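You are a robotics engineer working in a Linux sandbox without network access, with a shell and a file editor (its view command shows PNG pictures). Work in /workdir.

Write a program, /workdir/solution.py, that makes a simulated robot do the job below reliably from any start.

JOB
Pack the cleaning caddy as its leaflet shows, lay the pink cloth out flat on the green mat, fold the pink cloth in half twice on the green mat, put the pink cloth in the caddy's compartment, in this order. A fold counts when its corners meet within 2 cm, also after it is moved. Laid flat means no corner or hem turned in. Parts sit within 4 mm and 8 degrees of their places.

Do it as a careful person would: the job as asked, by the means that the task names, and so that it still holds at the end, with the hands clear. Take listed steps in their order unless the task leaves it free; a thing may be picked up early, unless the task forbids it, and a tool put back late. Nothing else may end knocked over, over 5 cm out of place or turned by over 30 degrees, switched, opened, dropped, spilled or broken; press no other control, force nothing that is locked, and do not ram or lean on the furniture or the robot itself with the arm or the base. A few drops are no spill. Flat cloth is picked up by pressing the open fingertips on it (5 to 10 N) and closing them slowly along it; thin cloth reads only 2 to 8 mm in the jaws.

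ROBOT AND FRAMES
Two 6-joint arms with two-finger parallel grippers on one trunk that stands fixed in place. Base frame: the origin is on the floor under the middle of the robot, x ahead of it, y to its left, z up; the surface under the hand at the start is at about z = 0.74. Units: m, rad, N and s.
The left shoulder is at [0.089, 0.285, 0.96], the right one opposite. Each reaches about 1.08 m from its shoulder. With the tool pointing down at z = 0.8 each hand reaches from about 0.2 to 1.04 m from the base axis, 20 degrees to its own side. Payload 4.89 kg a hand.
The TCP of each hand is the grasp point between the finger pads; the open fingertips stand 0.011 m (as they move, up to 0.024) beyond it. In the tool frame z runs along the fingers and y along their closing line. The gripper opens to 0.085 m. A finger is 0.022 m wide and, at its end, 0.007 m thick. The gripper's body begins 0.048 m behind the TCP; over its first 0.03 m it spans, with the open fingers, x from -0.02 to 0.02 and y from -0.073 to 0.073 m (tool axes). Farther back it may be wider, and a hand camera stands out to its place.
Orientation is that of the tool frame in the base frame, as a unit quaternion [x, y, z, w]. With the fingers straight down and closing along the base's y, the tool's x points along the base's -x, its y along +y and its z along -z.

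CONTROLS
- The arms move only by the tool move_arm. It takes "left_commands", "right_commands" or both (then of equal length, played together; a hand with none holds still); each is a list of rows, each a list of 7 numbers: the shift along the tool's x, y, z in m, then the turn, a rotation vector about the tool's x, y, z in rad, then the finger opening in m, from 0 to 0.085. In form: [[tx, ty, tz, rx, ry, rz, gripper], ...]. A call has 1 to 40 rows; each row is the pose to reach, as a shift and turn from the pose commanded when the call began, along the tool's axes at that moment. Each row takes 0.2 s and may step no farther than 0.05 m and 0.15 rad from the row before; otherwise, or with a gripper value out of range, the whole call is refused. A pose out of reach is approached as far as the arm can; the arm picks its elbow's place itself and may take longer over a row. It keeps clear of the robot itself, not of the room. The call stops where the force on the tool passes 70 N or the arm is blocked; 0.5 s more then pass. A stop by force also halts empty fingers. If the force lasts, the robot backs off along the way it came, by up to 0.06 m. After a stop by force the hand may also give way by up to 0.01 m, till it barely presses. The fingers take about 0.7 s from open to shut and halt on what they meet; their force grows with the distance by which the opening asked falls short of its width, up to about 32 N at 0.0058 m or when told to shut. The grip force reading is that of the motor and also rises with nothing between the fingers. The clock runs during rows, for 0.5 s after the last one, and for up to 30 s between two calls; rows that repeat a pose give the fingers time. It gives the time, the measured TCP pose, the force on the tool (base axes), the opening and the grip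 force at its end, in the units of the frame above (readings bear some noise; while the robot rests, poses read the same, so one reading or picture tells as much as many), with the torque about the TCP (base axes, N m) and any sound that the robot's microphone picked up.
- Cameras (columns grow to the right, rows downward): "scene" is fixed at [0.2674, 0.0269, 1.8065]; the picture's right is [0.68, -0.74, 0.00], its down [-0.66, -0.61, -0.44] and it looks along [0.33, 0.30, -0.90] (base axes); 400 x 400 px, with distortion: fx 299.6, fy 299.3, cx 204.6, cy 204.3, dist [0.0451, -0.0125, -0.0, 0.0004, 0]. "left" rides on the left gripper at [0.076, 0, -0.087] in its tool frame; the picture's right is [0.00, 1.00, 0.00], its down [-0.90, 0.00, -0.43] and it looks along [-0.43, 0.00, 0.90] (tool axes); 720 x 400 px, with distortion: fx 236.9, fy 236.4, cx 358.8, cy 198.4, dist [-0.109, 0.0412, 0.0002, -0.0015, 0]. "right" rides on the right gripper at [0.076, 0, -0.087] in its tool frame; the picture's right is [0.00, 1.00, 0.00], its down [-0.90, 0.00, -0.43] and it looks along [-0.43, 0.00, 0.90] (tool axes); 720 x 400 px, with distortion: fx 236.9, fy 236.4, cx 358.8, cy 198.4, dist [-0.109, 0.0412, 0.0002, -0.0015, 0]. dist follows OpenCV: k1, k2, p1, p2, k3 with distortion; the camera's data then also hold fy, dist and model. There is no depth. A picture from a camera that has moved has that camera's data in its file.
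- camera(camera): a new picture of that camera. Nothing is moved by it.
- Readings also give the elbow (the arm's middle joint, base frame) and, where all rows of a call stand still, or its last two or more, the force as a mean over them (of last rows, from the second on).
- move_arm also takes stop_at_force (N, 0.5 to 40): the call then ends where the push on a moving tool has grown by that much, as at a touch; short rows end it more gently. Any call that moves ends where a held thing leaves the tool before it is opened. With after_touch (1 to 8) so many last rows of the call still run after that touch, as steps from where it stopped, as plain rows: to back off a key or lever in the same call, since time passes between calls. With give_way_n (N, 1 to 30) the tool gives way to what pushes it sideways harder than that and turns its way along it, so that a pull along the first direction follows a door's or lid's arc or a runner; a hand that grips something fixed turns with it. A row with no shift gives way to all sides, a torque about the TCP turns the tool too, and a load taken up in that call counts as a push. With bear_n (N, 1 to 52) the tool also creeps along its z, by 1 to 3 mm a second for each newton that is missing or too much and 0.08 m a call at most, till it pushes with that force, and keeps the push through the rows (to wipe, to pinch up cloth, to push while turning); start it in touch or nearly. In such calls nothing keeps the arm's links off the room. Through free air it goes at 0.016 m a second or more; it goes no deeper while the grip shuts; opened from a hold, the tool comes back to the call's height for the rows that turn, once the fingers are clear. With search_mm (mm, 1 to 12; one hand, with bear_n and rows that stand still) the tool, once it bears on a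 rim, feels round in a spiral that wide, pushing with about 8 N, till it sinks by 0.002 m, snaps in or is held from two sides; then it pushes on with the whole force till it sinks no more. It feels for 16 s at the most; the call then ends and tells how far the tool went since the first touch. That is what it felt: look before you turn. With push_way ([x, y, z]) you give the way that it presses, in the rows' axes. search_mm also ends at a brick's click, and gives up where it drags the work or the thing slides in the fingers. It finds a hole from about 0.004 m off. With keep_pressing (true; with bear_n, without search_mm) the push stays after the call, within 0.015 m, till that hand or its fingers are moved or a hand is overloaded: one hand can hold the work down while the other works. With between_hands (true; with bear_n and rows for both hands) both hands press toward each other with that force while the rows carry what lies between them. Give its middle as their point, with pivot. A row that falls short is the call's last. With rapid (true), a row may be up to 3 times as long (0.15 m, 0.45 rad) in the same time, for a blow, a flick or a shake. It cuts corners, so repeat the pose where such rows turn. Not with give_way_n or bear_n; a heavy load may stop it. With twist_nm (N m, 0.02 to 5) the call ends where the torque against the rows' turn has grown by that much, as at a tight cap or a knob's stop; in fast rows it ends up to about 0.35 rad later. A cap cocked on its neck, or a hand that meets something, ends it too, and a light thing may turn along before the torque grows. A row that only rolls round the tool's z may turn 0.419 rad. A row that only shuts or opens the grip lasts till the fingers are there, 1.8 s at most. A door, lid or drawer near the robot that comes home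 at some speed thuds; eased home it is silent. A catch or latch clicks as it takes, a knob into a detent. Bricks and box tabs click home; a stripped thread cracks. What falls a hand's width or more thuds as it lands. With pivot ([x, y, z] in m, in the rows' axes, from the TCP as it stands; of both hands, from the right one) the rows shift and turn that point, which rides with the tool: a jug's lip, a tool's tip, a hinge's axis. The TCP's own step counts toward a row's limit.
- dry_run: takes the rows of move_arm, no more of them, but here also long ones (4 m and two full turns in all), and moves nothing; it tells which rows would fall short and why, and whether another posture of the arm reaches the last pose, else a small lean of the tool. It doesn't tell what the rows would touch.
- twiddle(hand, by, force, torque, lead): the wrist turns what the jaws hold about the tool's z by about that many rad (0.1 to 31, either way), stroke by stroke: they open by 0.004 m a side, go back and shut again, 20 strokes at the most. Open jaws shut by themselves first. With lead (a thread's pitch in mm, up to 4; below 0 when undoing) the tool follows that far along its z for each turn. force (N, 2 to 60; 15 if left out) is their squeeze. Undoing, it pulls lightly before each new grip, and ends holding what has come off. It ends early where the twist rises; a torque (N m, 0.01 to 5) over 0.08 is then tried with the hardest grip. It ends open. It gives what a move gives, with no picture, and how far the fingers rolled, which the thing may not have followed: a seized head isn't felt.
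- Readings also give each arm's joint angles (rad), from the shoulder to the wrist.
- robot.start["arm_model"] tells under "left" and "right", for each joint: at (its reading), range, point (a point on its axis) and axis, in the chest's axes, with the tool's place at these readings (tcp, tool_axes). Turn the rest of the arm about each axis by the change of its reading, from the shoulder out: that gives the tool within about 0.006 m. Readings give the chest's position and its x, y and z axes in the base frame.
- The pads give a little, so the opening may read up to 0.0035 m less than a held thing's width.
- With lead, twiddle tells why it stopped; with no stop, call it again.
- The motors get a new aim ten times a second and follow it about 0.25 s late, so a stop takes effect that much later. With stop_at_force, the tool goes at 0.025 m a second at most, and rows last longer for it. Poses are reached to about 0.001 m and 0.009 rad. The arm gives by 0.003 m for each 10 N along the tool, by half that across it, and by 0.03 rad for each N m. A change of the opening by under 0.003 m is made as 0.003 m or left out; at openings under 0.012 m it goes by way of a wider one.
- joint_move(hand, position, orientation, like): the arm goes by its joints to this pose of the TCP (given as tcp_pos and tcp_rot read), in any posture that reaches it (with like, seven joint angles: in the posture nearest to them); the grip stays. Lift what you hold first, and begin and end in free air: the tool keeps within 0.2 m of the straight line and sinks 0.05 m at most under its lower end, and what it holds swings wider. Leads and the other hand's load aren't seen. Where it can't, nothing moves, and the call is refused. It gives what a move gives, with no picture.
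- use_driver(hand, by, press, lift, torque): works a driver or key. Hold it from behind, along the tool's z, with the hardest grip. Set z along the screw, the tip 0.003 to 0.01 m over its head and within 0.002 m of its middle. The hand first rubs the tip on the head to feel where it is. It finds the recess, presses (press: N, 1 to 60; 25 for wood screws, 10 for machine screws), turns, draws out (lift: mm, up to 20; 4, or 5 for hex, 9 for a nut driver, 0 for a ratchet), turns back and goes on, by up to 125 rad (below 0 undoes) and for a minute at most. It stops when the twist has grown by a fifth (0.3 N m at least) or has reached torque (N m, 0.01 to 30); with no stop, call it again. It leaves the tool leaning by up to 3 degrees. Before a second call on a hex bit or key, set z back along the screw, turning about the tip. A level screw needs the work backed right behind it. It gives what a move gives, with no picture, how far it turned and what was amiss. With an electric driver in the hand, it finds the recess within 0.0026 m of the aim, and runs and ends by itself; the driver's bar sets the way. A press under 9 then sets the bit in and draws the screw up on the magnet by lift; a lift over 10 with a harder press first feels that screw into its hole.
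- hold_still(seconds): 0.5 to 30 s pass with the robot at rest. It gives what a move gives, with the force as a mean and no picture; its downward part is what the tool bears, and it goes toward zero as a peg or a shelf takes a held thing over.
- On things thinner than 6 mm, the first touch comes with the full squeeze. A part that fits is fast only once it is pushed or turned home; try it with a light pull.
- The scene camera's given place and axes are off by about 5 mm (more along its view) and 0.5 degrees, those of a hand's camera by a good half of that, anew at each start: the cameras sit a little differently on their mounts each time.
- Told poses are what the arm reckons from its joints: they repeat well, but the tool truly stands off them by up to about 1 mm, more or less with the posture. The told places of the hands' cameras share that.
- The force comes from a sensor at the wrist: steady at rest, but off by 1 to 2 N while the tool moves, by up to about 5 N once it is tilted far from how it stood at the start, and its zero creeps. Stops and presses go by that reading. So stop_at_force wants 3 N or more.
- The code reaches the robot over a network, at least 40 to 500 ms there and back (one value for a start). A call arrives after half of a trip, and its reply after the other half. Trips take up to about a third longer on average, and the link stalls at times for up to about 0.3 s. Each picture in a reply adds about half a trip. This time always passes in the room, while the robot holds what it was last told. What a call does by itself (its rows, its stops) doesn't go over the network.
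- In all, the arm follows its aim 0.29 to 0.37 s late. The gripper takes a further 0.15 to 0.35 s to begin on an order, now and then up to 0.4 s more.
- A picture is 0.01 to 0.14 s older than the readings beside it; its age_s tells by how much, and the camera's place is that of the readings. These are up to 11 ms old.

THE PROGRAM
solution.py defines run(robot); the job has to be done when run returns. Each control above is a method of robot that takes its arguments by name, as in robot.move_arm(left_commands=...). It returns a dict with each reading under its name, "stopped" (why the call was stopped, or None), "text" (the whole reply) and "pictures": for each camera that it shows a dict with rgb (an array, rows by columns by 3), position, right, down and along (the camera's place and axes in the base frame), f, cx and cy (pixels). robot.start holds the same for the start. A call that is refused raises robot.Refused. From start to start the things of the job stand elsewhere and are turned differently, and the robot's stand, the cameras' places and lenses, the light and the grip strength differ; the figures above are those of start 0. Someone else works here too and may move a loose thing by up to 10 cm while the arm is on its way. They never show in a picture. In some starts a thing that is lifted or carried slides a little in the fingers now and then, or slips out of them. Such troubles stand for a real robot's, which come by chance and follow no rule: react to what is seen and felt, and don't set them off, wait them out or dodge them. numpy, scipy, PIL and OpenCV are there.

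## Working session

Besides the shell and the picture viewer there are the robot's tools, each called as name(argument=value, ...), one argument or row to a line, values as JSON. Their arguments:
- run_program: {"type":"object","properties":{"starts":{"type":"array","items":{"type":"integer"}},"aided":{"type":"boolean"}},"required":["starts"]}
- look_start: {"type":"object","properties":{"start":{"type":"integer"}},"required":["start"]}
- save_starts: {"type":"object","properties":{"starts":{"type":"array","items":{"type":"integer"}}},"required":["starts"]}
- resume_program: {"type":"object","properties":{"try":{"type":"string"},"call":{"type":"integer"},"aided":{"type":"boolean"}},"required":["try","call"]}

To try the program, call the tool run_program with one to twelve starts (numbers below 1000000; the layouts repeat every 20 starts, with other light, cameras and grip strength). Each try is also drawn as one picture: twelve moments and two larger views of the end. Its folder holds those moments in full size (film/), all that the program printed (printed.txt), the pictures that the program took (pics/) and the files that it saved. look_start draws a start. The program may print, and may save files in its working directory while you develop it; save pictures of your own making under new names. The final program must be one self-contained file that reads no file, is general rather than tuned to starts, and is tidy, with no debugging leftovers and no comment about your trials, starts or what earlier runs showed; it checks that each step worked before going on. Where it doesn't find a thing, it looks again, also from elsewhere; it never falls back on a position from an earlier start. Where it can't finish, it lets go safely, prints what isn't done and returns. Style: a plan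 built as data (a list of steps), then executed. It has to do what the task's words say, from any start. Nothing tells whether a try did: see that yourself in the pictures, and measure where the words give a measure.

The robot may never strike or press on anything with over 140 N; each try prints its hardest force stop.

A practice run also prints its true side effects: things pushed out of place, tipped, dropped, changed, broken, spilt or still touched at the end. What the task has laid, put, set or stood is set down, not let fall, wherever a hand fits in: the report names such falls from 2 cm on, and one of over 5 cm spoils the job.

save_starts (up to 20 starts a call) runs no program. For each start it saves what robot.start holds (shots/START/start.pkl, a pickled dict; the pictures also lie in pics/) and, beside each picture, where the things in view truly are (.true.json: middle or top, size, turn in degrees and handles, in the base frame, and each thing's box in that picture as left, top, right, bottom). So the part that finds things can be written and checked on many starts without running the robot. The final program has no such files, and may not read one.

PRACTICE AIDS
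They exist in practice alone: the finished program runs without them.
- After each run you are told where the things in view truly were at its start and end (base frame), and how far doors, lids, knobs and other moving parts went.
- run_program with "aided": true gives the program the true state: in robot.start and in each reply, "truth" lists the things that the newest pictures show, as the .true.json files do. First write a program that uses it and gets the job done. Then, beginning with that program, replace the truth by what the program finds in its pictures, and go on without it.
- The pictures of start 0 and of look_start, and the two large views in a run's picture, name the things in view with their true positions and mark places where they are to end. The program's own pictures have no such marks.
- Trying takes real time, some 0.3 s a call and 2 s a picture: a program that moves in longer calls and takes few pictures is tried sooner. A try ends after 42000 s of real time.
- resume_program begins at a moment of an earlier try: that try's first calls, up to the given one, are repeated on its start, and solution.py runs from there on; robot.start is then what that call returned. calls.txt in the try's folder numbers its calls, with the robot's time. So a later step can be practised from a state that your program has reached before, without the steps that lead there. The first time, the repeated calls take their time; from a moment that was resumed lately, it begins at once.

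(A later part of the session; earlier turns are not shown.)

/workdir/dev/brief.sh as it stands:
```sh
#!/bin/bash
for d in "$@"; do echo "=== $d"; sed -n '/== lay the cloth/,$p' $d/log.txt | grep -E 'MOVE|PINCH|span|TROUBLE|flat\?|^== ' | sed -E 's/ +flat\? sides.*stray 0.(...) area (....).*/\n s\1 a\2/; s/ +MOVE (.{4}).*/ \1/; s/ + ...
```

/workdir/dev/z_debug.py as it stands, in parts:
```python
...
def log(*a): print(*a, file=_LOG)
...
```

run_program(
  starts=[500,503,504,505,506,507,509,510,511,512,513,518],
  aided=true,
)

```text
start 500: the program ran to its end; ended at 494 s after 229 calls; force stops 0; side effects: none; picture: runs/048_start500/film.png
truly, at the start (base frame, m): alcohol bottle middle [0.468, 0.598, 0.789], turned -179.0 degrees; contact cleaner can middle [0.588, 0.187, 0.792], turned 20.0 degrees; swab tube middle [0.496, 0.525, 0.785], turned 4.0 degrees; flux pen middle [0.533, 0.389, 0.799], turned -90.0 degrees; grease pot middle [0.545, 0.267, 0.765], turned 113.0 degrees; solder tube middle [0.561, 0.494, 0.783], turned -114.0 degrees; pink cloth middle [0.78, 0.014, 0.76], its own corners [[0.758, -0.008, 0.741], [0.719, 0.051, 0.759], [0.707, 0.01, 0.761], [0.876, -0.089, 0.741]], 24% lying open; green mat top [0.798, -0.012, 0.74], turned 90.0 degrees; caddy's compartment top [0.71, 0.373, 0.745], turned 90.0 degrees; direction contact pad middle [0.523, -0.25, 0.75], turned -90.0 degrees; menu key middle [0.773, -0.215, 0.747], turned -90.0 degrees; direction key middle [0.713, -0.265, 0.747], turned -90.0 degrees; front shell middle [0.613, -0.315, 0.752], turned -90.0 degrees; menu key middle [0.773, -0.265, 0.747], turned -90.0 degrees; button contact pad middle [0.523, -0.325, 0.75], turned -90.0 degrees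; cleaning caddy middle [0.71, 0.435, 0.755], turned -90.0 degrees
truly, at the end (base frame, m): alcohol bottle middle [0.77, 0.562, 0.794], turned -179.0 degrees; contact cleaner can middle [0.77, 0.504, 0.797], turned 23.0 degrees; swab tube middle [0.704, 0.562, 0.79], turned 4.0 degrees; flux pen middle [0.704, 0.503, 0.804], turned -90.0 degrees; grease pot middle [0.637, 0.562, 0.77], turned 114.0 degrees; solder tube middle [0.638, 0.504, 0.788], turned -114.0 degrees; pink cloth middle [0.698, 0.377, 0.751], its own corners [[0.63, 0.304, 0.746], [0.638, 0.307, 0.752], [0.627, 0.306, 0.749], [0.627, 0.307, 0.747]], 24% lying open; green mat top [0.798, -0.012, 0.74], turned 90.0 degrees; caddy's compartment top [0.705, 0.37, 0.745], turned 90.0 degrees; button contact pad middle [0.523, -0.325, 0.75], turned -90.0 degrees; direction contact pad middle [0.523, -0.25, 0.75], turned -90.0 degrees; menu contact pad middle [0.523, -0.395, 0.75], turned -90.0 degrees; front shell middle [0.613, -0.315, 0.752], turned -90.0 degrees; pad circuit board middle [0.523, -0.53, 0.753], turned -90.0 degrees; cleaning caddy middle [0.704, 0.432, 0.755], turned -90.0 degrees; back shell middle [0.613, -0.52, 0.748], turned -90.0 degrees
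Could not pack the contact cleaner can: the contact cleaner can does not go into its well.
Done.

start 503: the program ran to its end; ended at 577 s after 218 calls; force stops 0; side effects: none; picture: runs/048_start503/film.png
truly, at the start (base frame, m): alcohol bottle middle [0.509, 0.174, 0.789], turned -70.0 degrees; contact cleaner can middle [0.55, 0.06, 0.792], turned -107.0 degrees; swab tube middle [0.492, 0.515, 0.785], turned 155.0 degrees; flux pen middle [0.483, 0.339, 0.799], turned -90.0 degrees; grease pot middle [0.446, 0.113, 0.765], turned -7.0 degrees; solder tube middle [0.448, 0.266, 0.783], turned -85.0 degrees; pink cloth middle [0.635, -0.038, 0.762], its own corners [[0.591, -0.067, 0.741], [0.586, 0.031, 0.758], [0.577, 0.021, 0.761], [0.727, -0.13, 0.741]], 23% lying open; green mat top [0.748, -0.062, 0.74], turned 90.0 degrees; caddy's compartment top [0.66, 0.323, 0.745], turned 90.0 degrees; cleaning caddy middle [0.66, 0.385, 0.755], turned -90.0 degrees; menu key middle [0.723, -0.265, 0.747], turned -90.0 degrees; direction key middle [0.663, -0.315, 0.747], turned -90.0 degrees; menu key middle [0.723, -0.315, 0.747], turned -90.0 degrees; direction contact pad middle [0.473, -0.3, 0.75], turned -90.0 degrees; front shell middle [0.563, -0.365, 0.752], turned -90.0 degrees; button contact pad middle [0.473, -0.375, 0.75], turned -90.0 degrees
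truly, at the end (base frame, m): alcohol bottle middle [0.727, 0.515, 0.794], turned -70.0 degrees; contact cleaner can middle [0.726, 0.456, 0.797], turned -107.0 degrees; swab tube middle [0.66, 0.514, 0.79], turned 155.0 degrees; flux pen middle [0.66, 0.456, 0.804], turned -90.0 degrees; grease pot middle [0.595, 0.515, 0.77], turned -10.0 degrees; solder tube middle [0.595, 0.457, 0.788], turned -85.0 degrees; pink cloth middle [0.662, 0.325, 0.75], its own corners [[0.591, 0.253, 0.747], [0.589, 0.258, 0.749], [0.6, 0.256, 0.764], [0.602, 0.246, 0.748]], 26% lying open; green mat top [0.748, -0.062, 0.74], turned 90.0 degrees; caddy's compartment top [0.66, 0.323, 0.745], turned 90.0 degrees; button contact pad middle [0.473, -0.375, 0.75], turned -90.0 degrees; direction contact pad middle [0.473, -0.3, 0.75], turned -90.0 degrees; menu contact pad middle [0.473, -0.445, 0.75], turned -90.0 degrees; front shell middle [0.563, -0.365, 0.752], turned -90.0 degrees; pad circuit board middle [0.473, -0.58, 0.753], turned -90.0 degrees; back shell middle [0.563, -0.57, 0.748], turned -90.0 degrees; cleaning caddy middle [0.66, 0.385, 0.755], turned -90.0 degrees
Done.

start 504: the program ran to its end; ended at 820 s after 351 calls; force stops 0; side effects: none; picture: runs/048_start504/film.png
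truly, at the start (base frame, m): alcohol bottle middle [0.559, 0.608, 0.789], turned 175.0 degrees; contact cleaner can middle [0.557, 0.214, 0.792], turned 102.0 degrees; swab tube middle [0.552, 0.507, 0.785], turned -143.0 degrees; flux pen middle [0.533, 0.439, 0.799], turned -90.0 degrees; grease pot middle [0.47, 0.279, 0.765], turned -25.0 degrees; solder tube middle [0.494, 0.394, 0.783], turned 7.0 degrees; pink cloth middle [0.723, 0.134, 0.76], its own corners [[0.692, 0.104, 0.741], [0.652, 0.162, 0.764], [0.644, 0.14, 0.766], [0.844, 0.056, 0.741]], 24% lying open; green mat top [0.798, 0.038, 0.74], turned 90.0 degrees; caddy's compartment top [0.71, 0.423, 0.745], turned 90.0 degrees; direction contact pad middle [0.523, -0.2, 0.75], turned -90.0 degrees; front shell middle [0.613, -0.265, 0.752], turned -90.0 degrees; button contact pad middle [0.523, -0.275, 0.75], turned -90.0 degrees; direction key middle [0.713, -0.215, 0.747], turned -90.0 degrees; menu key middle [0.773, -0.165, 0.747], turned -90.0 degrees; menu key middle [0.773, -0.215, 0.747], turned -90.0 degrees; menu contact pad middle [0.523, -0.345, 0.75], turned -90.0 degrees
truly, at the end (base frame, m): alcohol bottle middle [0.776, 0.616, 0.794], turned 173.0 degrees; contact cleaner can middle [0.775, 0.557, 0.797], turned 97.0 degrees; swab tube middle [0.71, 0.616, 0.79], turned -143.0 degrees; flux pen middle [0.711, 0.557, 0.804], turned -90.0 degrees; grease pot middle [0.644, 0.616, 0.77], turned -23.0 degrees; solder tube middle [0.644, 0.558, 0.788], turned 5.0 degrees; pink cloth middle [0.713, 0.426, 0.751], its own corners [[0.641, 0.355, 0.748], [0.648, 0.355, 0.751], [0.645, 0.35, 0.746], [0.642, 0.356, 0.747]], 25% lying open; green mat top [0.798, 0.038, 0.74],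 turned 90.0 degrees; caddy's compartment top [0.71, 0.424, 0.745], turned 90.0 degrees; button contact pad middle [0.523, -0.275, 0.75], turned -90.0 degrees; direction contact pad middle [0.523, -0.2, 0.75], turned -90.0 degrees; menu contact pad middle [0.523, -0.345, 0.75], turned -90.0 degrees; front shell middle [0.613, -0.265, 0.752], turned -90.0 degrees; pad circuit board middle [0.523, -0.48, 0.753], turned -90.0 degrees; back shell middle [0.613, -0.47, 0.748], turned -90.0 degrees; cleaning caddy middle [0.71, 0.486, 0.755], turned -90.0 degrees
Could not pack the contact cleaner can: the contact cleaner can has slipped from the fingers.
Could not fold the cloth in half again: the fold is not neat.
Done.

start 505: the program ran to its end; ended at 488 s after 215 calls; force stops 0; side effects: none; picture: runs/048_start505/film.png
truly, at the start (base frame, m): alcohol bottle middle [0.596, 0.582, 0.789], turned -135.0 degrees; contact cleaner can middle [0.659, 0.295, 0.792], turned 60.0 degrees; swab tube middle [0.631, 0.692, 0.785], turned -57.0 degrees; flux pen middle [0.633, 0.489, 0.799], turned -90.0 degrees; grease pot middle [0.62, 0.424, 0.765], turned 30.0 degrees; solder tube middle [0.588, 0.354, 0.783], turned 53.0 degrees; pink cloth middle [0.833, 0.084, 0.76], its own corners [[0.816, 0.044, 0.741], [0.757, 0.123, 0.751], [0.798, 0.139, 0.789], [0.967, 0.054, 0.741]], 23% lying open; green mat top [0.898, 0.088, 0.74], turned 90.0 degrees; caddy's compartment top [0.81, 0.473, 0.745], turned 90.0 degrees; direction contact pad middle [0.623, -0.15, 0.75], turned -90.0 degrees; button contact pad middle [0.623, -0.225, 0.75], turned -90.0 degrees; front shell middle [0.713, -0.215, 0.752], turned -90.0 degrees; direction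 key middle [0.813, -0.165, 0.747], turned -90.0 degrees
truly, at the end (base frame, m): alcohol bottle middle [0.877, 0.665, 0.794], turned -135.0 degrees; contact cleaner can middle [0.876, 0.607, 0.797], turned 60.0 degrees; swab tube middle [0.811, 0.664, 0.79], turned -77.0 degrees; flux pen middle [0.811, 0.606, 0.804], turned -90.0 degrees; grease pot middle [0.745, 0.665, 0.77], turned 39.0 degrees; solder tube middle [0.745, 0.606, 0.788], turned 53.0 degrees; pink cloth middle [0.811, 0.478, 0.75], its own corners [[0.741, 0.406, 0.746], [0.738, 0.411, 0.748], [0.746, 0.41, 0.755], [0.745, 0.401, 0.747]], 26% lying open; green mat top [0.898, 0.088, 0.74], turned 90.0 degrees; caddy's compartment top [0.81, 0.473, 0.745], turned 90.0 degrees; button contact pad middle [0.623, -0.225, 0.75], turned -90.0 degrees; direction contact pad middle [0.623, -0.15, 0.75], turned -90.0 degrees; menu contact pad middle [0.623, -0.295, 0.75], turned -90.0 degrees; front shell middle [0.713, -0.215, 0.752], turned -90.0 degrees; pad circuit board middle [0.623, -0.43, 0.753], turned -90.0 degrees
Done.

start 506: the program ran to its end; ended at 457 s after 213 calls; force stops 0; side effects: none; picture: runs/048_start506/film.png
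truly, at the start (base frame, m): alcohol bottle middle [0.592, 0.543, 0.789], turned 175.0 degrees; contact cleaner can middle [0.684, 0.223, 0.792], turned -151.0 degrees; swab tube middle [0.647, 0.367, 0.785], turned 5.0 degrees; flux pen middle [0.633, 0.439, 0.799], turned -90.0 degrees; grease pot middle [0.771, 0.264, 0.765], turned -105.0 degrees; solder tube middle [0.666, 0.584, 0.783], turned -147.0 degrees; pink cloth middle [0.885, 0.076, 0.759], its own corners [[0.848, 0.04, 0.741], [0.807, 0.097, 0.768], [0.824, 0.052, 0.787], [1.012, 0.019, 0.742]], 23% lying open; green mat top [0.898, 0.038, 0.74], turned 90.0 degrees; caddy's compartment top [0.81, 0.423, 0.745], turned 90.0 degrees; direction contact pad middle [0.623, -0.2, 0.75], turned -90.0 degrees; button contact pad middle [0.623, -0.275, 0.75], turned -90.0 degrees; front shell middle [0.713, -0.265, 0.752], turned -90.0 degrees; menu contact pad middle [0.623, -0.345, 0.75], turned -90.0 degrees; direction key middle [0.813, -0.215, 0.747], turned -90.0 degrees
truly, at the end (base frame, m): alcohol bottle middle [0.876, 0.614, 0.794], turned 175.0 degrees; contact cleaner can middle [0.875, 0.556, 0.797], turned -151.0 degrees; swab tube middle [0.811, 0.614, 0.79], turned 4.0 degrees; flux pen middle [0.81, 0.556, 0.804], turned -90.0 degrees; grease pot middle [0.744, 0.616, 0.77], turned -105.0 degrees; solder tube middle [0.744, 0.556, 0.788], turned -147.0 degrees; pink cloth middle [0.806, 0.435, 0.751], its own corners [[0.729, 0.364, 0.749], [0.728, 0.38, 0.749], [0.733, 0.376, 0.754], [0.732, 0.362, 0.746]], 27% lying open; green mat top [0.898, 0.038, 0.74], turned 90.0 degrees; caddy's compartment top [0.81, 0.423, 0.745], turned 90.0 degrees; button contact pad middle [0.623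, -0.275, 0.75], turned -90.0 degrees; direction contact pad middle [0.623, -0.2, 0.75], turned -90.0 degrees; menu contact pad middle [0.623, -0.345, 0.75], turned -90.0 degrees; front shell middle [0.713, -0.265, 0.752], turned -90.0 degrees; pad circuit board middle [0.623, -0.48, 0.753], turned -90.0 degrees
Done.

start 507: the program ran to its end; ended at 600 s after 236 calls; force stops 0; side effects: none; picture: runs/048_start507/film.png
truly, at the start (base frame, m): alcohol bottle middle [0.602, 0.647, 0.789], turned 172.0 degrees; contact cleaner can middle [0.536, 0.36, 0.792], turned -118.0 degrees; swab tube middle [0.522, 0.45, 0.785], turned 53.0 degrees; flux pen middle [0.583, 0.439, 0.799], turned -90.0 degrees; grease pot middle [0.773, 0.217, 0.765], turned -49.0 degrees; solder tube middle [0.549, 0.534, 0.783], turned -107.0 degrees; pink cloth middle [0.816, 0.102, 0.758], its own corners [[0.789, 0.066, 0.741], [0.746, 0.118, 0.758], [0.727, 0.102, 0.757], [0.958, 0.046, 0.749]], 24% lying open; green mat top [0.848, 0.038, 0.74], turned 90.0 degrees; caddy's compartment top [0.76, 0.423, 0.745], turned 90.0 degrees; cleaning caddy middle [0.76, 0.485, 0.755], turned -90.0 degrees; direction contact pad middle [0.573, -0.2, 0.75], turned -90.0 degrees; button contact pad middle [0.573, -0.275, 0.75], turned -90.0 degrees; front shell middle [0.663, -0.265, 0.752], turned -90.0 degrees; direction key middle [0.763, -0.215, 0.747], turned -90.0 degrees; menu key middle [0.823, -0.165, 0.747], turned -90.0 degrees
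truly, at the end (base frame, m): alcohol bottle middle [0.827, 0.616, 0.794], turned 171.0 degrees; contact cleaner can middle [0.826, 0.557, 0.797], turned -119.0 degrees; swab tube middle [0.76, 0.615, 0.79], turned 53.0 degrees; flux pen middle [0.759, 0.557, 0.804], turned -90.0 degrees; grease pot middle [0.695, 0.615, 0.77], turned -49.0 degrees; solder tube middle [0.694, 0.557, 0.788], turned -107.0 degrees; pink cloth middle [0.756, 0.43, 0.751], its own corners [[0.686, 0.364, 0.752], [0.693, 0.364, 0.761], [0.691, 0.351, 0.746], [0.689, 0.354, 0.753]], 26% lying open; green mat top [0.848, 0.038, 0.74], turned 90.0 degrees; caddy's compartment top [0.76, 0.423, 0.745], turned 90.0 degrees; button contact pad middle [0.573, -0.275, 0.75], turned -90.0 degrees; direction contact pad middle [0.573, -0.2, 0.75], turned -90.0 degrees; menu contact pad middle [0.573, -0.345, 0.75], turned -90.0 degrees; front shell middle [0.663, -0.265, 0.752], turned -90.0 degrees; pad circuit board middle [0.573, -0.48, 0.753], turned -90.0 degrees; back shell middle [0.663, -0.47, 0.748], turned -90.0 degrees
Done.

start 509: the program ran to its end; ended at 640 s after 268 calls; force stops 0; side effects: none; picture: runs/048_start509/film.png
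truly, at the start (base frame, m): alcohol bottle middle [0.485, 0.375, 0.789], turned -51.0 degrees; contact cleaner can middle [0.429, 0.465, 0.792], turned 169.0 degrees; swab tube middle [0.512, 0.679, 0.785], turned -27.0 degrees; flux pen middle [0.483, 0.489, 0.799], turned -90.0 degrees; grease pot middle [0.492, 0.178, 0.765], turned 18.0 degrees; solder tube middle [0.594, 0.229, 0.783], turned 138.0 degrees; pink cloth middle [0.726, 0.088, 0.758], its own corners [[0.699, 0.069, 0.741], [0.664, 0.127, 0.769], [0.653, 0.105, 0.769], [0.847, 0.0, 0.743]], 25% lying open; caddy's compartment top [0.66, 0.473, 0.745], turned 90.0 degrees; direction contact pad middle [0.473, -0.15, 0.75], turned -90.0 degrees; direction key middle [0.663, -0.165, 0.747], turned -90.0 degrees; menu key middle [0.723, -0.115, 0.747], turned -90.0 degrees; front shell middle [0.563, -0.215, 0.752], turned -90.0 degrees; menu key middle [0.723, -0.165, 0.747], turned -90.0 degrees; button contact pad middle [0.473, -0.225, 0.75], turned -90.0 degrees; cleaning caddy middle [0.66, 0.535, 0.755], turned -90.0 degrees; menu contact pad middle [0.473, -0.295, 0.75], turned -90.0 degrees
truly, at the end (base frame, m): alcohol bottle middle [0.726, 0.665, 0.794], turned -51.0 degrees; contact cleaner can middle [0.726, 0.606, 0.797], turned 169.0 degrees; swab tube middle [0.661, 0.665, 0.79], turned -27.0 degrees; flux pen middle [0.659, 0.607, 0.804], turned -90.0 degrees; grease pot middle [0.595, 0.665, 0.77], turned 18.0 degrees; solder tube middle [0.594, 0.607, 0.788], turned 138.0 degrees; pink cloth middle [0.659, 0.478, 0.75], its own corners [[0.589, 0.405, 0.749], [0.587, 0.409, 0.749], [0.596, 0.408, 0.762], [0.594, 0.402, 0.746]], 26% lying open; green mat top [0.748, 0.088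, 0.74], turned 90.0 degrees; caddy's compartment top [0.66, 0.473, 0.745], turned 90.0 degrees; button contact pad middle [0.473, -0.225, 0.75], turned -90.0 degrees; direction contact pad middle [0.473, -0.15, 0.75], turned -90.0 degrees; menu contact pad middle [0.473, -0.295, 0.75], turned -90.0 degrees; front shell middle [0.563, -0.215, 0.752], turned -90.0 degrees; pad circuit board middle [0.473, -0.43, 0.753], turned -90.0 degrees; back shell middle [0.563, -0.42, 0.748], turned -90.0 degrees; cleaning caddy middle [0.66, 0.535, 0.755], turned -90.0 degrees
Could not fold the cloth in half again: the fold is not neat.
Done.

start 510: the program ran to its end; ended at 1122 s after 439 calls; force stops 0; side effects: none; picture: runs/048_start510/film.png
truly, at the start (base frame, m): alcohol bottle middle [0.438, 0.141, 0.789], turned -151.0 degrees; contact cleaner can middle [0.526, 0.054, 0.792], turned -63.0 degrees; swab tube middle [0.403, 0.429, 0.785], turned -97.0 degrees; flux pen middle [0.433, 0.339, 0.799], turned -90.0 degrees; grease pot middle [0.535, 0.124, 0.765], turned 60.0 degrees; solder tube middle [0.39, 0.257, 0.783], turned -163.0 degrees; pink cloth middle [0.604, -0.081, 0.763], its own corners [[0.604, -0.112, 0.741], [0.526, -0.074, 0.749], [0.594, -0.144, 0.79], [0.744, -0.073, 0.745]], 20% lying open; green mat top [0.698, -0.062, 0.74], turned 90.0 degrees; caddy's compartment top [0.61, 0.323, 0.745], turned 90.0 degrees; cleaning caddy middle [0.61, 0.385, 0.755], turned -90.0 degrees; leaflet middle [0.898, 0.329, 0.873], turned -84.0 degrees; menu key middle [0.673, -0.265, 0.747], turned -90.0 degrees; direction key middle [0.613, -0.315, 0.747], turned -90.0 degrees; menu key middle [0.673, -0.315, 0.747],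 turned -90.0 degrees; direction contact pad middle [0.423, -0.3, 0.75], turned -90.0 degrees; front shell middle [0.513, -0.365, 0.752], turned -90.0 degrees
truly, at the end (base frame, m): alcohol bottle middle [0.675, 0.514, 0.794], turned -151.0 degrees; contact cleaner can middle [0.675, 0.457, 0.797], turned -67.0 degrees; swab tube middle [0.609, 0.515, 0.79], turned -114.0 degrees; flux pen middle [0.609, 0.457, 0.804], turned -93.0 degrees; grease pot middle [0.543, 0.516, 0.77], turned 58.0 degrees; solder tube middle [0.544, 0.457, 0.788], turned -163.0 degrees; pink cloth middle [0.525, -0.02, 0.742], its own corners [[0.669, 0.129, 0.742], [0.676, -0.16, 0.745], [0.383, -0.168, 0.741], [0.378, 0.118, 0.741]], 99% lying open; green mat top [0.698, -0.062, 0.74], turned 90.0 degrees; caddy's compartment top [0.609, 0.323, 0.745], turned 90.0 degrees; menu key middle [0.673, -0.265, 0.747], turned -90.0 degrees; direction key middle [0.613, -0.315, 0.747], turned -90.0 degrees; menu key middle [0.673, -0.315, 0.747], turned -90.0 degrees; front shell middle [0.513, -0.365, 0.752], turned -90.0 degrees; direction contact pad middle [0.423, -0.3, 0.75], turned -90.0 degrees; button contact pad middle [0.423, -0.375, 0.75], turned -90.0 degrees; cleaning caddy middle [0.61, 0.385, 0.755], turned -90.0 degrees
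Could not pack the grease pot: the grease pot has slipped from the fingers.
Could not fold the cloth in half again: the fold is not neat.
Could not lay the cloth out flat: the cloth does not come to lie flat.
TIME UP

start 511: the program ran to its end; ended at 822 s after 321 calls; force stops 0; side effects: none; picture: runs/048_start511/film.png
truly, at the start (base frame, m): alcohol bottle middle [0.492, 0.388, 0.789], turned -75.0 degrees; contact cleaner can middle [0.512, 0.208, 0.792], turned 35.0 degrees; swab tube middle [0.554, 0.534, 0.785], turned 160.0 degrees; flux pen middle [0.533, 0.339, 0.799], turned -90.0 degrees; grease pot middle [0.483, 0.542, 0.765], turned -143.0 degrees; solder tube middle [0.534, 0.463, 0.783], turned -18.0 degrees; pink cloth middle [0.699, 0.017, 0.759], its own corners [[0.676, -0.008, 0.741], [0.634, 0.041, 0.763], [0.62, 0.032, 0.764], [0.797, -0.08, 0.741]], 25% lying open; green mat top [0.798, -0.062, 0.74], turned 90.0 degrees; caddy's compartment top [0.71, 0.323, 0.745], turned 90.0 degrees; cleaning caddy middle [0.71, 0.385, 0.755], turned -90.0 degrees; direction contact pad middle [0.523, -0.3, 0.75], turned -90.0 degrees
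truly, at the end (base frame, m): alcohol bottle middle [0.777, 0.514, 0.794], turned -55.0 degrees; contact cleaner can middle [0.777, 0.456, 0.797], turned 34.0 degrees; swab tube middle [0.711, 0.514, 0.79], turned 150.0 degrees; flux pen middle [0.711, 0.456, 0.804], turned -90.0 degrees; grease pot middle [0.645, 0.515, 0.77], turned -172.0 degrees; solder tube middle [0.645, 0.457, 0.788], turned -19.0 degrees; pink cloth middle [0.715, 0.321, 0.75], its own corners [[0.658, 0.238, 0.747], [0.656, 0.243, 0.748], [0.661, 0.242, 0.752], [0.661, 0.235, 0.746]], 26% lying open; green mat top [0.798, -0.062, 0.74], turned 90.0 degrees; caddy's compartment top [0.71, 0.323, 0.745], turned 90.0 degrees; button contact pad middle [0.523, -0.375, 0.75], turned -90.0 degrees; direction contact pad middle [0.523, -0.3, 0.75], turned -90.0 degrees; menu contact pad middle [0.523, -0.445, 0.75], turned -90.0 degrees; front shell middle [0.613, -0.365, 0.752], turned -90.0 degrees; pad circuit board middle [0.523, -0.58, 0.753], turned -90.0 degrees; back shell middle [0.613, -0.57, 0.748], turned -90.0 degrees; cleaning caddy middle [0.71, 0.385, 0.755], turned -90.0 degrees
Done.

start 512: the program ran to its end; ended at 587 s after 241 calls; force stops 0; side effects: none; picture: runs/048_start512/film.png
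truly, at the start (base frame, m): alcohol bottle middle [0.464, 0.338, 0.789], turned -45.0 degrees; contact cleaner can middle [0.614, 0.293, 0.792], turned 23.0 degrees; swab tube middle [0.448, 0.543, 0.785], turned -53.0 degrees; flux pen middle [0.433, 0.489, 0.799], turned -90.0 degrees; grease pot middle [0.416, 0.421, 0.765], turned -124.0 degrees; solder tube middle [0.394, 0.667, 0.783], turned 67.0 degrees; pink cloth middle [0.577, 0.136, 0.763], its own corners [[0.558, 0.097, 0.741], [0.498, 0.178, 0.756], [0.532, 0.123, 0.792], [0.704, 0.09, 0.742]], 22% lying open; green mat top [0.698, 0.088, 0.74], turned 90.0 degrees; caddy's compartment top [0.61, 0.473, 0.745], turned 90.0 degrees; menu key middle [0.673, -0.115, 0.747], turned -90.0 degrees; direction key middle [0.613, -0.165, 0.747], turned -90.0 degrees; direction contact pad middle [0.423, -0.15, 0.75], turned -90.0 degrees; menu key middle [0.673, -0.165, 0.747], turned -90.0 degrees; cleaning caddy middle [0.61, 0.535, 0.755], turned -90.0 degrees; front shell middle [0.513, -0.215, 0.752], turned -90.0 degrees; button contact pad middle [0.423, -0.225, 0.75], turned -90.0 degrees
truly, at the end (base frame, m): alcohol bottle middle [0.675, 0.665, 0.794], turned -46.0 degrees; contact cleaner can middle [0.676, 0.609, 0.797], turned 20.0 degrees; swab tube middle [0.61, 0.667, 0.79], turned 37.0 degrees; flux pen middle [0.609, 0.608, 0.804], turned -90.0 degrees; grease pot middle [0.543, 0.666, 0.77], turned -153.0 degrees; solder tube middle [0.544, 0.608, 0.788], turned 67.0 degrees; pink cloth middle [0.614, 0.476, 0.752], its own corners [[0.556, 0.402, 0.761], [0.55, 0.404, 0.758], [0.55, 0.397, 0.75], [0.557, 0.396, 0.746]], 25% lying open; green mat top [0.698, 0.088, 0.74], turned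 90.0 degrees; caddy's compartment top [0.61, 0.474, 0.745], turned 90.0 degrees; button contact pad middle [0.423, -0.225, 0.75], turned -90.0 degrees; direction contact pad middle [0.423, -0.15, 0.75], turned -90.0 degrees; menu contact pad middle [0.423, -0.295, 0.75], turned -90.0 degrees; front shell middle [0.513, -0.215, 0.752], turned -90.0 degrees; pad circuit board middle [0.423, -0.43, 0.753], turned -90.0 degrees; back shell middle [0.513, -0.42, 0.748], turned -90.0 degrees; cleaning caddy middle [0.61, 0.536, 0.755], turned -90.0 degrees
Could not pack the contact cleaner can: the contact cleaner can has slipped from the fingers.
Done.

start 513: the program ran to its end; ended at 681 s after 278 calls; force stops 0; side effects: none; picture: runs/048_start513/film.png
truly, at the start (base frame, m): alcohol bottle middle [0.498, 0.172, 0.789], turned 67.0 degrees; contact cleaner can middle [0.449, 0.504, 0.792], turned -34.0 degrees; swab tube middle [0.456, 0.308, 0.785], turned 156.0 degrees; flux pen middle [0.483, 0.389, 0.799], turned -90.0 degrees; grease pot middle [0.516, 0.241, 0.765], turned -167.0 degrees; solder tube middle [0.499, 0.592, 0.783], turned -147.0 degrees; pink cloth middle [0.6, 0.055, 0.758], its own corners [[0.595, 0.001, 0.741], [0.531, 0.076, 0.758], [0.538, 0.02, 0.767], [0.747, 0.058, 0.743]], 24% lying open; green mat top [0.748, -0.012, 0.74], turned 90.0 degrees; caddy's compartment top [0.66, 0.373, 0.745], turned 90.0 degrees; cleaning caddy middle [0.66, 0.435, 0.755], turned -90.0 degrees; leaflet middle [0.913, 0.385, 0.873], turned -86.0 degrees; direction contact pad middle [0.473, -0.25, 0.75], turned -90.0 degrees; direction key middle [0.663, -0.265, 0.747], turned -90.0 degrees; menu key middle [0.723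, -0.215, 0.747], turned -90.0 degrees; front shell middle [0.563, -0.315, 0.752], turned -90.0 degrees; button contact pad middle [0.473, -0.325, 0.75], turned -90.0 degrees
truly, at the end (base frame, m): alcohol bottle middle [0.727, 0.565, 0.794], turned 67.0 degrees; contact cleaner can middle [0.727, 0.507, 0.797], turned -35.0 degrees; swab tube middle [0.66, 0.565, 0.79], turned 156.0 degrees; flux pen middle [0.659, 0.507, 0.804], turned -90.0 degrees; grease pot middle [0.594, 0.564, 0.77], turned -167.0 degrees; solder tube middle [0.594, 0.508, 0.788], turned -148.0 degrees; pink cloth middle [0.661, 0.372, 0.752], its own corners [[0.594, 0.303, 0.748], [0.6, 0.305, 0.751], [0.603, 0.29, 0.748], [0.596, 0.298, 0.748]], 25% lying open; green mat top [0.748, -0.012, 0.74], turned 90.0 degrees; caddy's compartment top [0.66, 0.373, 0.745], turned 90.0 degrees; button contact pad middle [0.473, -0.325, 0.75], turned -90.0 degrees; direction contact pad middle [0.473, -0.25, 0.75], turned -90.0 degrees; menu contact pad middle [0.473, -0.395, 0.75], turned -90.0 degrees; front shell middle [0.563, -0.315, 0.752], turned -90.0 degrees; pad circuit board middle [0.473, -0.53, 0.753], turned -90.0 degrees; back shell middle [0.563, -0.52, 0.748], turned -90.0 degrees; cleaning caddy middle [0.66, 0.435, 0.755], turned -90.0 degrees
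Done.

start 518: the program ran to its end; ended at 436 s after 201 calls; force stops 0; side effects: none; picture: runs/048_start518/film.png
truly, at the start (base frame, m): alcohol bottle middle [0.407, 0.269, 0.789], turned -39.0 degrees; contact cleaner can middle [0.435, 0.159, 0.792], turned 141.0 degrees; swab tube middle [0.451, 0.532, 0.785], turned -117.0 degrees; flux pen middle [0.433, 0.439, 0.799], turned -90.0 degrees; grease pot middle [0.436, 0.378, 0.765], turned 177.0 degrees; solder tube middle [0.381, 0.502, 0.783], turned -14.0 degrees; pink cloth middle [0.612, 0.048, 0.757], its own corners [[0.595, 0.021, 0.741], [0.534, 0.067, 0.762], [0.523, 0.062, 0.765], [0.763, 0.0, 0.751]], 26% lying open; green mat top [0.698, 0.038, 0.74], turned 90.0 degrees; caddy's compartment top [0.61, 0.423, 0.745], turned 90.0 degrees; cleaning caddy middle [0.61, 0.485, 0.755], turned -90.0 degrees; menu key middle [0.673, -0.165, 0.747], turned -90.0 degrees; direction key middle [0.613, -0.215, 0.747], turned -90.0 degrees; direction contact pad middle [0.423, -0.2, 0.75], turned -90.0 degrees; menu key middle [0.673, -0.215, 0.747], turned -90.0 degrees; front shell middle [0.513, -0.265, 0.752], turned -90.0 degrees; button contact pad middle [0.423, -0.275, 0.75], turned -90.0 degrees
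truly, at the end (base frame, m): alcohol bottle middle [0.675, 0.616, 0.794], turned -39.0 degrees; contact cleaner can middle [0.675, 0.558, 0.797], turned 140.0 degrees; swab tube middle [0.609, 0.614, 0.79], turned -127.0 degrees; flux pen middle [0.608, 0.557, 0.804], turned -89.0 degrees; grease pot middle [0.543, 0.615, 0.77], turned 177.0 degrees; solder tube middle [0.542, 0.557, 0.788], turned -44.0 degrees; pink cloth middle [0.61, 0.426, 0.749], its own corners [[0.54, 0.354, 0.748], [0.539, 0.354, 0.749], [0.547, 0.352, 0.753], [0.545, 0.352, 0.746]], 26% lying open; green mat top [0.698, 0.038, 0.74], turned 90.0 degrees; caddy's compartment top [0.609, 0.423, 0.745], turned 90.0 degrees; button contact pad middle [0.423, -0.275, 0.75], turned -90.0 degrees; direction contact pad middle [0.423, -0.2, 0.75], turned -90.0 degrees; menu contact pad middle [0.423, -0.345, 0.75], turned -90.0 degrees; front shell middle [0.513, -0.265, 0.752], turned -90.0 degrees; pad circuit board middle [0.423, -0.48, 0.753], turned -90.0 degrees; back shell middle [0.513, -0.47, 0.748], turned -90.0 degrees; cleaning caddy middle [0.609, 0.485, 0.755], turned -90.0 degrees
Done.
```

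```bash
cd /workdir; bash dev/brief.sh runs/048_* | cut -c1-1700 | sed 's/== fold the cloth in half again/F2/g; s/== fold the cloth in half/F1/g; s/== put the cloth in the compartment/STOW/; s/== lay the cloth out flat/LAY/g'
```

```text
=== runs/048_start500
LAY | s030 a0.23 pick l:w20c1@57 l:w23c2@53 | s043 a0.31 pick l:w69c0@30 | s091 a0.39 spre l:w26c2@36 r:w63c3@64 sp227 1 | s020 a0.64 spre l:w26c2@37 r:w23c1@22 sp247 -1 | s004 a0.98 F1 l:w26c0@131 r:w26c2@130 F2 l:w50c3@184 r:w43c1@120 STOW l:w40c1@169 
=== runs/048_start503
LAY | s035 a0.22 pick l:w32c3@11 | s055 a0.41 spre l:w36c1@19 r:w48c2@71 sp256 -1 | s057 a0.43 spre l:w29c1@24 r:w36c2@56 sp247 -1 | s011 a0.72 spre l:w29c0@23 r:w29c3@26 sp255 1 | s007 a0.99 brus | s006 a0.99 F1 l:w36c0@124 r:w29c2@131 F2 l:w44c1@182 r:w75c3@126 STOW l:w40c2@171 
=== runs/048_start504
LAY | s040 a0.23 pick l:w79c3@23 | s064 a0.45 spre l:w31c1@23 r:w60c0@70 sp226 -1 | s047 a0.42 spre l:w31c1@83 r:w31c3@28 sp278 1 | s013 a0.55 spre l:w31c1@53 r:w72c3@29 sp289 1 | s025 a0.52 spre l:w29c1@25 r:w36c2@22 sp261 -1 | s005 a0.98 stro | s007 a0.97 F1 l:w24c0@130 r:w31c1@131 F2 l:w53c0@180 r:w53c2@117 TROUBLE the fold is not neat LAY | s070 a0.32 pick l:w43c2@102 | s017 a0.46 spre l:w77c0@22 r:w65c3@85 sp259 -1 | s130 a0.48 spre l:w48c0@31 r:w29c3@22 sp242 1 | s018 a0.89 stro | s007 a0.92 brus | s008 a0.93 stro | s005 a0.95 spre l:w29c3@23 r:w36c2@23 sp259 1 | s006 a0.99 stro | s005 a0.98 F1 l:w29c2@129 r:w29c1@131 F2 l:w36c3@180 r:w41c1@123 STOW l:w43c1@167 
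=== runs/048_start505
LAY | s025 a0.22 shov | s021 a0.24 pick l:w32c3@26 | s054 a0.44 shov | s059 a0.45 spre l:w46c0@16 r:w59c3@20 sp266 1 | s015 a0.71 spre l:w46c0@28 r:w49c3@28 sp253 1 | s009 a0.73 spre l:w24c1@24 r:w32c2@23 sp262 -1 | s005 a0.98 F1 l:w28c0@131 r:w28c2@130 F2 l:w56c1@181 r:w46c3@118 STOW l:w38c2@169 
=== runs/048_start506
LAY | s079 a0.23 shov | s032 a0.24 pick l:w44c3@32 | s083 a0.39 spre l:w24c1@19 r:w56c3@68 sp302 -1 | s013 a0.60 spre l:w24c0@25 r:w32c3@22 sp261 1 | s007 a0.98 stro | s004 a0.99 F1 l:w28c3@129 r:w40c2@132 F2 l:w52c1@182 r:w44c2@120 STOW l:w96c1@168 
=== runs/048_start507
LAY | s032 a0.23 shov | s028 a0.24 pick l:w19c3@25 l:w19c3@39 l:w35c3@30 | s043 a0.36 spre l:w27c1@16 r:w32c3@84 sp228 1 | s038 a0.43 pick l:w51c3@40 flat? sides [0.2 0.455 0.398 0.051] stray inf area 0.371 [0.32 0.331 0.371 0.281] spre l:w35c2@36 r:w24c3@14 sp300 1 | s012 a0.70 spre l:w27c1@20 r:w27c2@20 sp267 -1 | s005 a0.98 spre l:w27c3@23 r:w24c2@24 sp262 1 | s005 a0.99 F1 l:w27c2@129 r:w24c1@129 F2 l:w49c0@180 r:w43c2@122 STOW l:w32c1@169 
=== runs/048_start509
LAY | s041 a0.24 shov | s045 a0.25 pick l:w72c3@31 | s077 a0.47 spre l:w29c1@21 r:w43c2@56 sp239 -1 | s058 a0.45 spre l:w48c1@89 r:w41c3@22 sp278 1 | s013 a0.57 spre l:w24c1@21 r:w29c2@26 sp257 -1 | s006 a0.97 stro | s005 a0.98 F1 l:w29c0@130 r:w29c1@130 F2 l:w48c0@179 r:w24c2@127 TROUBLE the fold is not neat LAY | s043 a0.29 pick l:w48c3@102 | s050 a0.28 pick l:w29c0@33 | s083 a0.50 spre l:w24c1@31 r:w24c0@42 sp275 -1 | s008 a0.77 stro | s009 a0.77 spre l:w29c0@20 r:w29c3@26 sp263 1 | s004 a0.99 F1 l:w29c3@130 r:w29c2@131 F2 l:w48c3@182 r:w43c3@124 STOW l:w36c2@170 
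=== runs/048_start510
LAY | s028 a0.19 pick l:w37c3@28 | s080 a0.40 spre l:w28c1@21 r:w37c2@56 sp243 -1 | s044 a0.45 spre l:w21c0@55 r:w71c3@14 l:w53c0@51 sp269 1 | s013 a0.63 spre l:w28c1@22 r:w32c2@26 sp263 -1 | s011 a0.97 stro | s011 a0.97 brus | s007 a0.98 F1 l:w28c3@131 r:w28c1@128 F2 l:w55c2@184 r:w48c2@116 TROUBLE the fold is not neat LAY | s039 a0.30 pick l:w53c0@157 | s036 a0.26 pick l:w32c1@96 | s039 a0.38 pick l:w32c3@29 | s083 a0.42 spre l:w32c1@21 r:w37c2@36 sp297 -1 | s011 a0.82 stro | s007 a0.83 brus | s008 a0.83 stro | s011 a0.79 spre l:w23c1@32 r:w00c2@26 r:w32c2@23 sp255 -1 | s011 a0.88 stro | s011 a0.88 brus | s017 a0.89 spre l:w37c0@23 r:w28c3@25 sp265 1 | s012 a0.96 stro | s010 a0.99 brus | s019 a0.80 spre l:w28c3@22 r:w28c2@22 sp262 -1 | s007 a0.80 stro | s008 a0.89 brus TROUBLE the cloth does not come to lie flat LAY | s003 a0.89 stro | s004 a0.89 spre l:w28c0@27 r:w28c1@24 sp261 1 
=== runs/048_start511
LAY | s022 a0.24 pick l:w20c3@42 l:w53c3@28 | s026 a0.56 spre l:w88c1@27 r:w32c0@21 sp242 -1 | s025 a0.83 stro | s027 a0.93 brus | s025 a0.94 stro | s021 a0.95 spre l:w35c1@28 r:w27c2@24 sp248 -1 | s012 a0.81 stro | s009 a0.84 brus | s009 a0.84 stro | s008 a0.85 spre l:w27c0@25 r:w27c3@24 sp260 1 | s010 a0.97 stro | s010 a0.98 brus | s006 a0.98 F1 l:w27c3@129 r:w27c1@129 F2 l:w27c1@178 r:w60c3@123 STOW l:w45c1@168 
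=== runs/048_start512
LAY | s046 a0.22 pick l:w23c3@30 | s081 a0.43 spre l:w29c1@24 r:w32c2@47 sp236 1 | s037 a0.46 spre l:w40c1@21 r:w29c0@6 sp245 -1 | s015 a0.82 stro | s013 a0.84 brus | s014 a0.85 stro | s014 a0.85 spre l:w20c1@28 r:w29c0@12 l:w23c1@31 sp259 -1 | s010 a0.72 spre l:w29c2@21 r:w29c3@22 sp265 1 | s006 a0.99 F1 l:w29c3@130 r:w23c1@127 F2 l:w32c1@182 r:w40c0@125 STOW l:w43c0@172 
=== runs/048_start513
LAY | s019 a0.22 pick l:w91c3@26 | s052 a0.43 spre l:w65c1@36 r:w44c2@76 sp205 -1 | s027 a0.60 spre l:w36c2@23 r:w36c3@24 sp257 -1 | s031 a0.95 spre l:w44c0@21 r:w29c3@22 sp266 1 | s010 a0.87 stro | s008 a0.89 spre l:w47c0@13 r:w29c3@23 sp264 1 | s005 a0.91 stro | s006 a0.90 spre l:w23c3@31 r:w39c2@25 sp252 1 | s007 a0.88 stro | s009 a0.92 brus | s009 a0.93 stro | s005 a0.98 F1 l:w31c3@130 r:w31c0@132 F2 l:w39c2@185 r:w60c1@127 STOW l:w44c1@169 
=== runs/048_start518
LAY | s030 a0.26 pick l:w20c3@25 l:w20c3@34 l:w29c3@28 | s090 a0.42 spre l:w29c1@22 r:w29c3@96 sp291 -1 | s012 a0.73 spre l:w29c0@21 r:w29c3@26 sp264 1 | s008 a0.97 stro | s005 a0.99 F1 l:w20c3@131 r:w29c1@131 l:w23c3@115 F2 l:w49c1@183 r:w41c2@121 STOW l:w35c3@173 
```

```bash
cd /workdir; cat > dev/sum.py <<'EOF'
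import sys,re,ast,itertools,numpy as np
for d in sys.argv[1:]:
    L=open(d+'/log.txt').read().split('\n'); print('##',d); last=None; step=''
    for l in L:
        if l.startswith('== '):
            if l=='== fold the cloth in half' and last: print('   flat:',last[1].split(']]')[1],'z',[int(1000*(p[2]-0.74)) for p in last[0]], flat[9:70])
            step=l[3:]
        m=re.match(r'   TRUE seen \d+ (\[\[.*\]\])',l)
        if m: last=(np.array(ast.literal_eval(m.group(1))),l)
        if 'flat?' in l: flat=l
        if 'folded?' in l:
            c=last[0]; g=sorted(int(1000*np.linalg.norm(a-b)) for a,b in itertools.combinations(c,2))
            print('   %-10s'%step[-10:],g[:2] if step=='fold the cloth in half' else g[-1],l[10:])
        if 'in caddy' in l or (l.startswith('TROUBLE') and 'lay' not in step): print('  ',l[:130])
EOF
python3 dev/sum.py runs/048_*
```

```text
## runs/048_start500
   TROUBLE the contact cleaner can does not go into its well
   flat:  01 292 23 295 03 292 12 292 02 417 13 411 open 0.99 z [4, 1, 4, 4] sides [0.293 0.293 0.288 0.293] stray 0.004 area 0.985 [0.017
   th in half [5, 8]  sides [0.1495 0.2983 0.1477 0.2951] stray 0.0077
   half again 11  sides [0.149  0.1496 0.1419 0.1494] stray 0.0055
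   ompartment 11  sides [0.1492 0.1504 0.1424 0.1494] stray 0.0059
   ompartment 12  sides [0.149  0.1491 0.1363 0.1364] stray 0.0095
      in caddy [0.07849206 0.08357138] [-0.00733824  0.01001928]
## runs/048_start503
   flat:  01 292 23 290 03 290 12 294 02 413 13 412 open 0.98 z [1, 6, 12, 1] sides [0.296 0.292 0.29  0.293] stray 0.006 area 0.991 [0.01 
   th in half [8, 15]  sides [0.1477 0.3002 0.1482 0.2948] stray 0.0102
   half again 19  sides [0.1529 0.1521 0.144  0.1488] stray 0.0076
   ompartment 19  sides [0.1528 0.1526 0.1436 0.1483] stray 0.0075
   ompartment 19  sides [0.1582 0.1562 0.134  0.1407] stray 0.0110
      in caddy [0.08296702 0.08461576] [0.00284944 0.00466904]
## runs/048_start504
   TROUBLE the contact cleaner can has slipped from the fingers
   flat:  01 288 23 290 03 289 12 295 02 407 13 415 open 0.98 z [1, 2, 1, 1] sides [0.287 0.298 0.289 0.29 ] stray 0.007 area 0.979 [0.021
   th in half [5, 7]  sides [0.1491 0.2911 0.1459 0.2961] stray 0.0025
   half again 125  sides [0.2275 0.1255 0.1409 0.2285] stray 0.0716
   TROUBLE the fold is not neat
   flat:  01 293 23 293 03 292 12 291 02 413 13 413 open 0.99 z [10, 1, 1, 1] sides [0.289 0.29  0.293 0.296] stray 0.005 area 0.987 [0.018
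   th in half [4, 5]  sides [0.1443 0.2952 0.1504 0.2975] stray 0.0052
   half again 8  sides [0.15   0.1478 0.1471 0.1476] stray 0.0052
   ompartment 8  sides [0.1507 0.148  0.1454 0.1477] stray 0.0049
   ompartment 7  sides [0.155  0.1526 0.1334 0.1319] stray 0.0084
      in caddy [0.08012214 0.0789128 ] [0.00157517 0.00187576]
## runs/048_start505
   flat:  01 287 23 290 03 293 12 292 02 410 13 412 open 0.98 z [1, 4, 1, 2] sides [0.289 0.292 0.292 0.293] stray 0.005 area 0.980 [0.021
   th in half [5, 9]  sides [0.1493 0.2972 0.1478 0.2963] stray 0.0062
   half again 12  sides [0.1485 0.15   0.1446 0.1463] stray 0.0049
   ompartment 12  sides [0.1488 0.1497 0.1454 0.1469] stray 0.0053
   ompartment 12  sides [0.1515 0.1503 0.141  0.143 ] stray 0.0065
      in caddy [0.07977232 0.08460883] [0.0014366  0.00784776]
## runs/048_start506
   flat:  01 294 23 291 03 290 12 298 02 416 13 413 open 1.0 z [3, 6, 1, 1] sides [0.294 0.291 0.295 0.293] stray 0.004 area 0.994 [0.008
   th in half [4, 9]  sides [0.149  0.2992 0.1488 0.2939] stray 0.0080
   half again 12  sides [0.1552 0.1493 0.1455 0.1478] stray 0.0056
   ompartment 12  sides [0.154  0.1494 0.1462 0.1476] stray 0.0057
   ompartment 18  sides [0.1667 0.15   0.1392 0.1443] stray 0.0175
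      in caddy [0.08222655 0.10095172] [-0.00530355  0.01400649]
## runs/048_start507
   flat:  01 289 23 291 03 292 12 295 02 413 13 412 open 1.0 z [1, 8, 2, 6] sides [0.29  0.294 0.295 0.294] stray 0.005 area 0.995 [0.011
   th in half [5, 11]  sides [0.1483 0.2948 0.1489 0.2983] stray 0.0045
   half again 16  sides [0.1507 0.149  0.1464 0.1491] stray 0.0051
   ompartment 16  sides [0.15   0.149  0.1463 0.149 ] stray 0.0045
   ompartment 19  sides [0.1554 0.1494 0.1381 0.1419] stray 0.0086
      in caddy [0.0806019  0.08701522] [-0.0051448   0.00924522]
## runs/048_start509
   flat:  01 284 23 287 03 295 12 293 02 403 13 417 open 0.98 z [4, 3, 11, 1] sides [0.293 0.292 0.294 0.286] stray 0.005 area 0.980 [0.02 
   th in half [7, 19]  sides [0.1492 0.2956 0.147  0.2953] stray 0.0036
   half again 130  sides [0.1794 0.1372 0.1444 0.197 ] stray 0.0417
   TROUBLE the fold is not neat
   flat:  01 292 23 294 03 291 12 296 02 415 13 415 open 1.0 z [2, 8, 7, 2] sides [0.294 0.293 0.295 0.294] stray 0.004 area 0.999 [0.005
   th in half [4, 13]  sides [0.1493 0.293  0.1479 0.2965] stray 0.0035
   half again 16  sides [0.1474 0.1517 0.1466 0.1484] stray 0.0048
   ompartment 16  sides [0.1479 0.1514 0.1455 0.1487] stray 0.0046
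   ompartment 17  sides [0.1499 0.1503 0.1404 0.1439] stray 0.0054
      in caddy [0.07712145 0.0837863 ] [-0.00013598  0.00607223]
## runs/048_start510
   TROUBLE the grease pot has slipped from the fingers
   flat:  01 281 23 292 03 295 12 292 02 406 13 413 open 0.98 z [1, 5, 1, 8] sides [0.286 0.295 0.295 0.29 ] stray 0.007 area 0.981 [0.022
   th in half [5, 7]  sides [0.1487 0.2948 0.1487 0.293 ] stray 0.0041
   half again 113  sides [0.1841 0.1395 0.1425 0.1794] stray 0.0294
   TROUBLE the fold is not neat
## runs/048_start511
   flat:  01 292 23 283 03 291 12 293 02 416 13 403 open 0.99 z [1, 9, 1, 1] sides [0.297 0.295 0.285 0.292] stray 0.006 area 0.986 [0.018
   th in half [6, 12]  sides [0.15   0.2994 0.1488 0.2976] stray 0.0099
   half again 10  sides [0.1492 0.1513 0.1487 0.147 ] stray 0.0040
   ompartment 10  sides [0.1495 0.1503 0.1485 0.1477] stray 0.0045
   ompartment 9  sides [0.1538 0.1512 0.1369 0.1388] stray 0.0085
      in caddy [0.09123753 0.0862723 ] [ 0.00636484 -0.00113147]
## runs/048_start512
   TROUBLE the contact cleaner can has slipped from the fingers
   flat:  01 287 23 294 03 291 12 294 02 414 13 410 open 0.99 z [5, 1, 1, 2] sides [0.291 0.295 0.295 0.293] stray 0.006 area 0.994 [0.016
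   th in half [5, 6]  sides [0.1489 0.293  0.1492 0.2993] stray 0.0046
   half again 16  sides [0.1474 0.1504 0.1497 0.1499] stray 0.0036
   ompartment 16  sides [0.1478 0.15   0.1491 0.15  ] stray 0.0030
   ompartment 16  sides [0.1548 0.1535 0.138  0.1329] stray 0.0093
      in caddy [0.08989787 0.08731352] [0.0060276 0.0041635]
## runs/048_start513
   flat:  01 294 23 291 03 292 12 293 02 415 13 411 open 0.99 z [1, 1, 1, 1] sides [0.289 0.292 0.291 0.293] stray 0.005 area 0.982 [0.017
   th in half [2, 6]  sides [0.1472 0.2925 0.1496 0.2953] stray 0.0064
   half again 7  sides [0.1481 0.1489 0.1463 0.1498] stray 0.0035
   ompartment 7  sides [0.1482 0.1487 0.1459 0.1495] stray 0.0036
   ompartment 15  sides [0.1643 0.1551 0.1258 0.1264] stray 0.0134
      in caddy [0.08367717 0.08133855] [-3.48474106e-05 -1.07700490e-03]
## runs/048_start518
   flat:  01 292 23 291 03 289 12 297 02 413 13 414 open 0.99 z [1, 5, 1, 1] sides [0.294 0.292 0.291 0.294] stray 0.005 area 0.992 [0.015
   th in half [2, 5]  sides [0.1457 0.2923 0.1492 0.2966] stray 0.0047
   half again 12  sides [0.1506 0.151  0.1474 0.149 ] stray 0.0074
   ompartment 12  sides [0.1504 0.151  0.1468 0.1493] stray 0.0070
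   ompartment 9  sides [0.1486 0.1518 0.1404 0.1435] stray 0.0068
      in caddy [0.08017644 0.08417582] [0.00229759 0.00488549]
```

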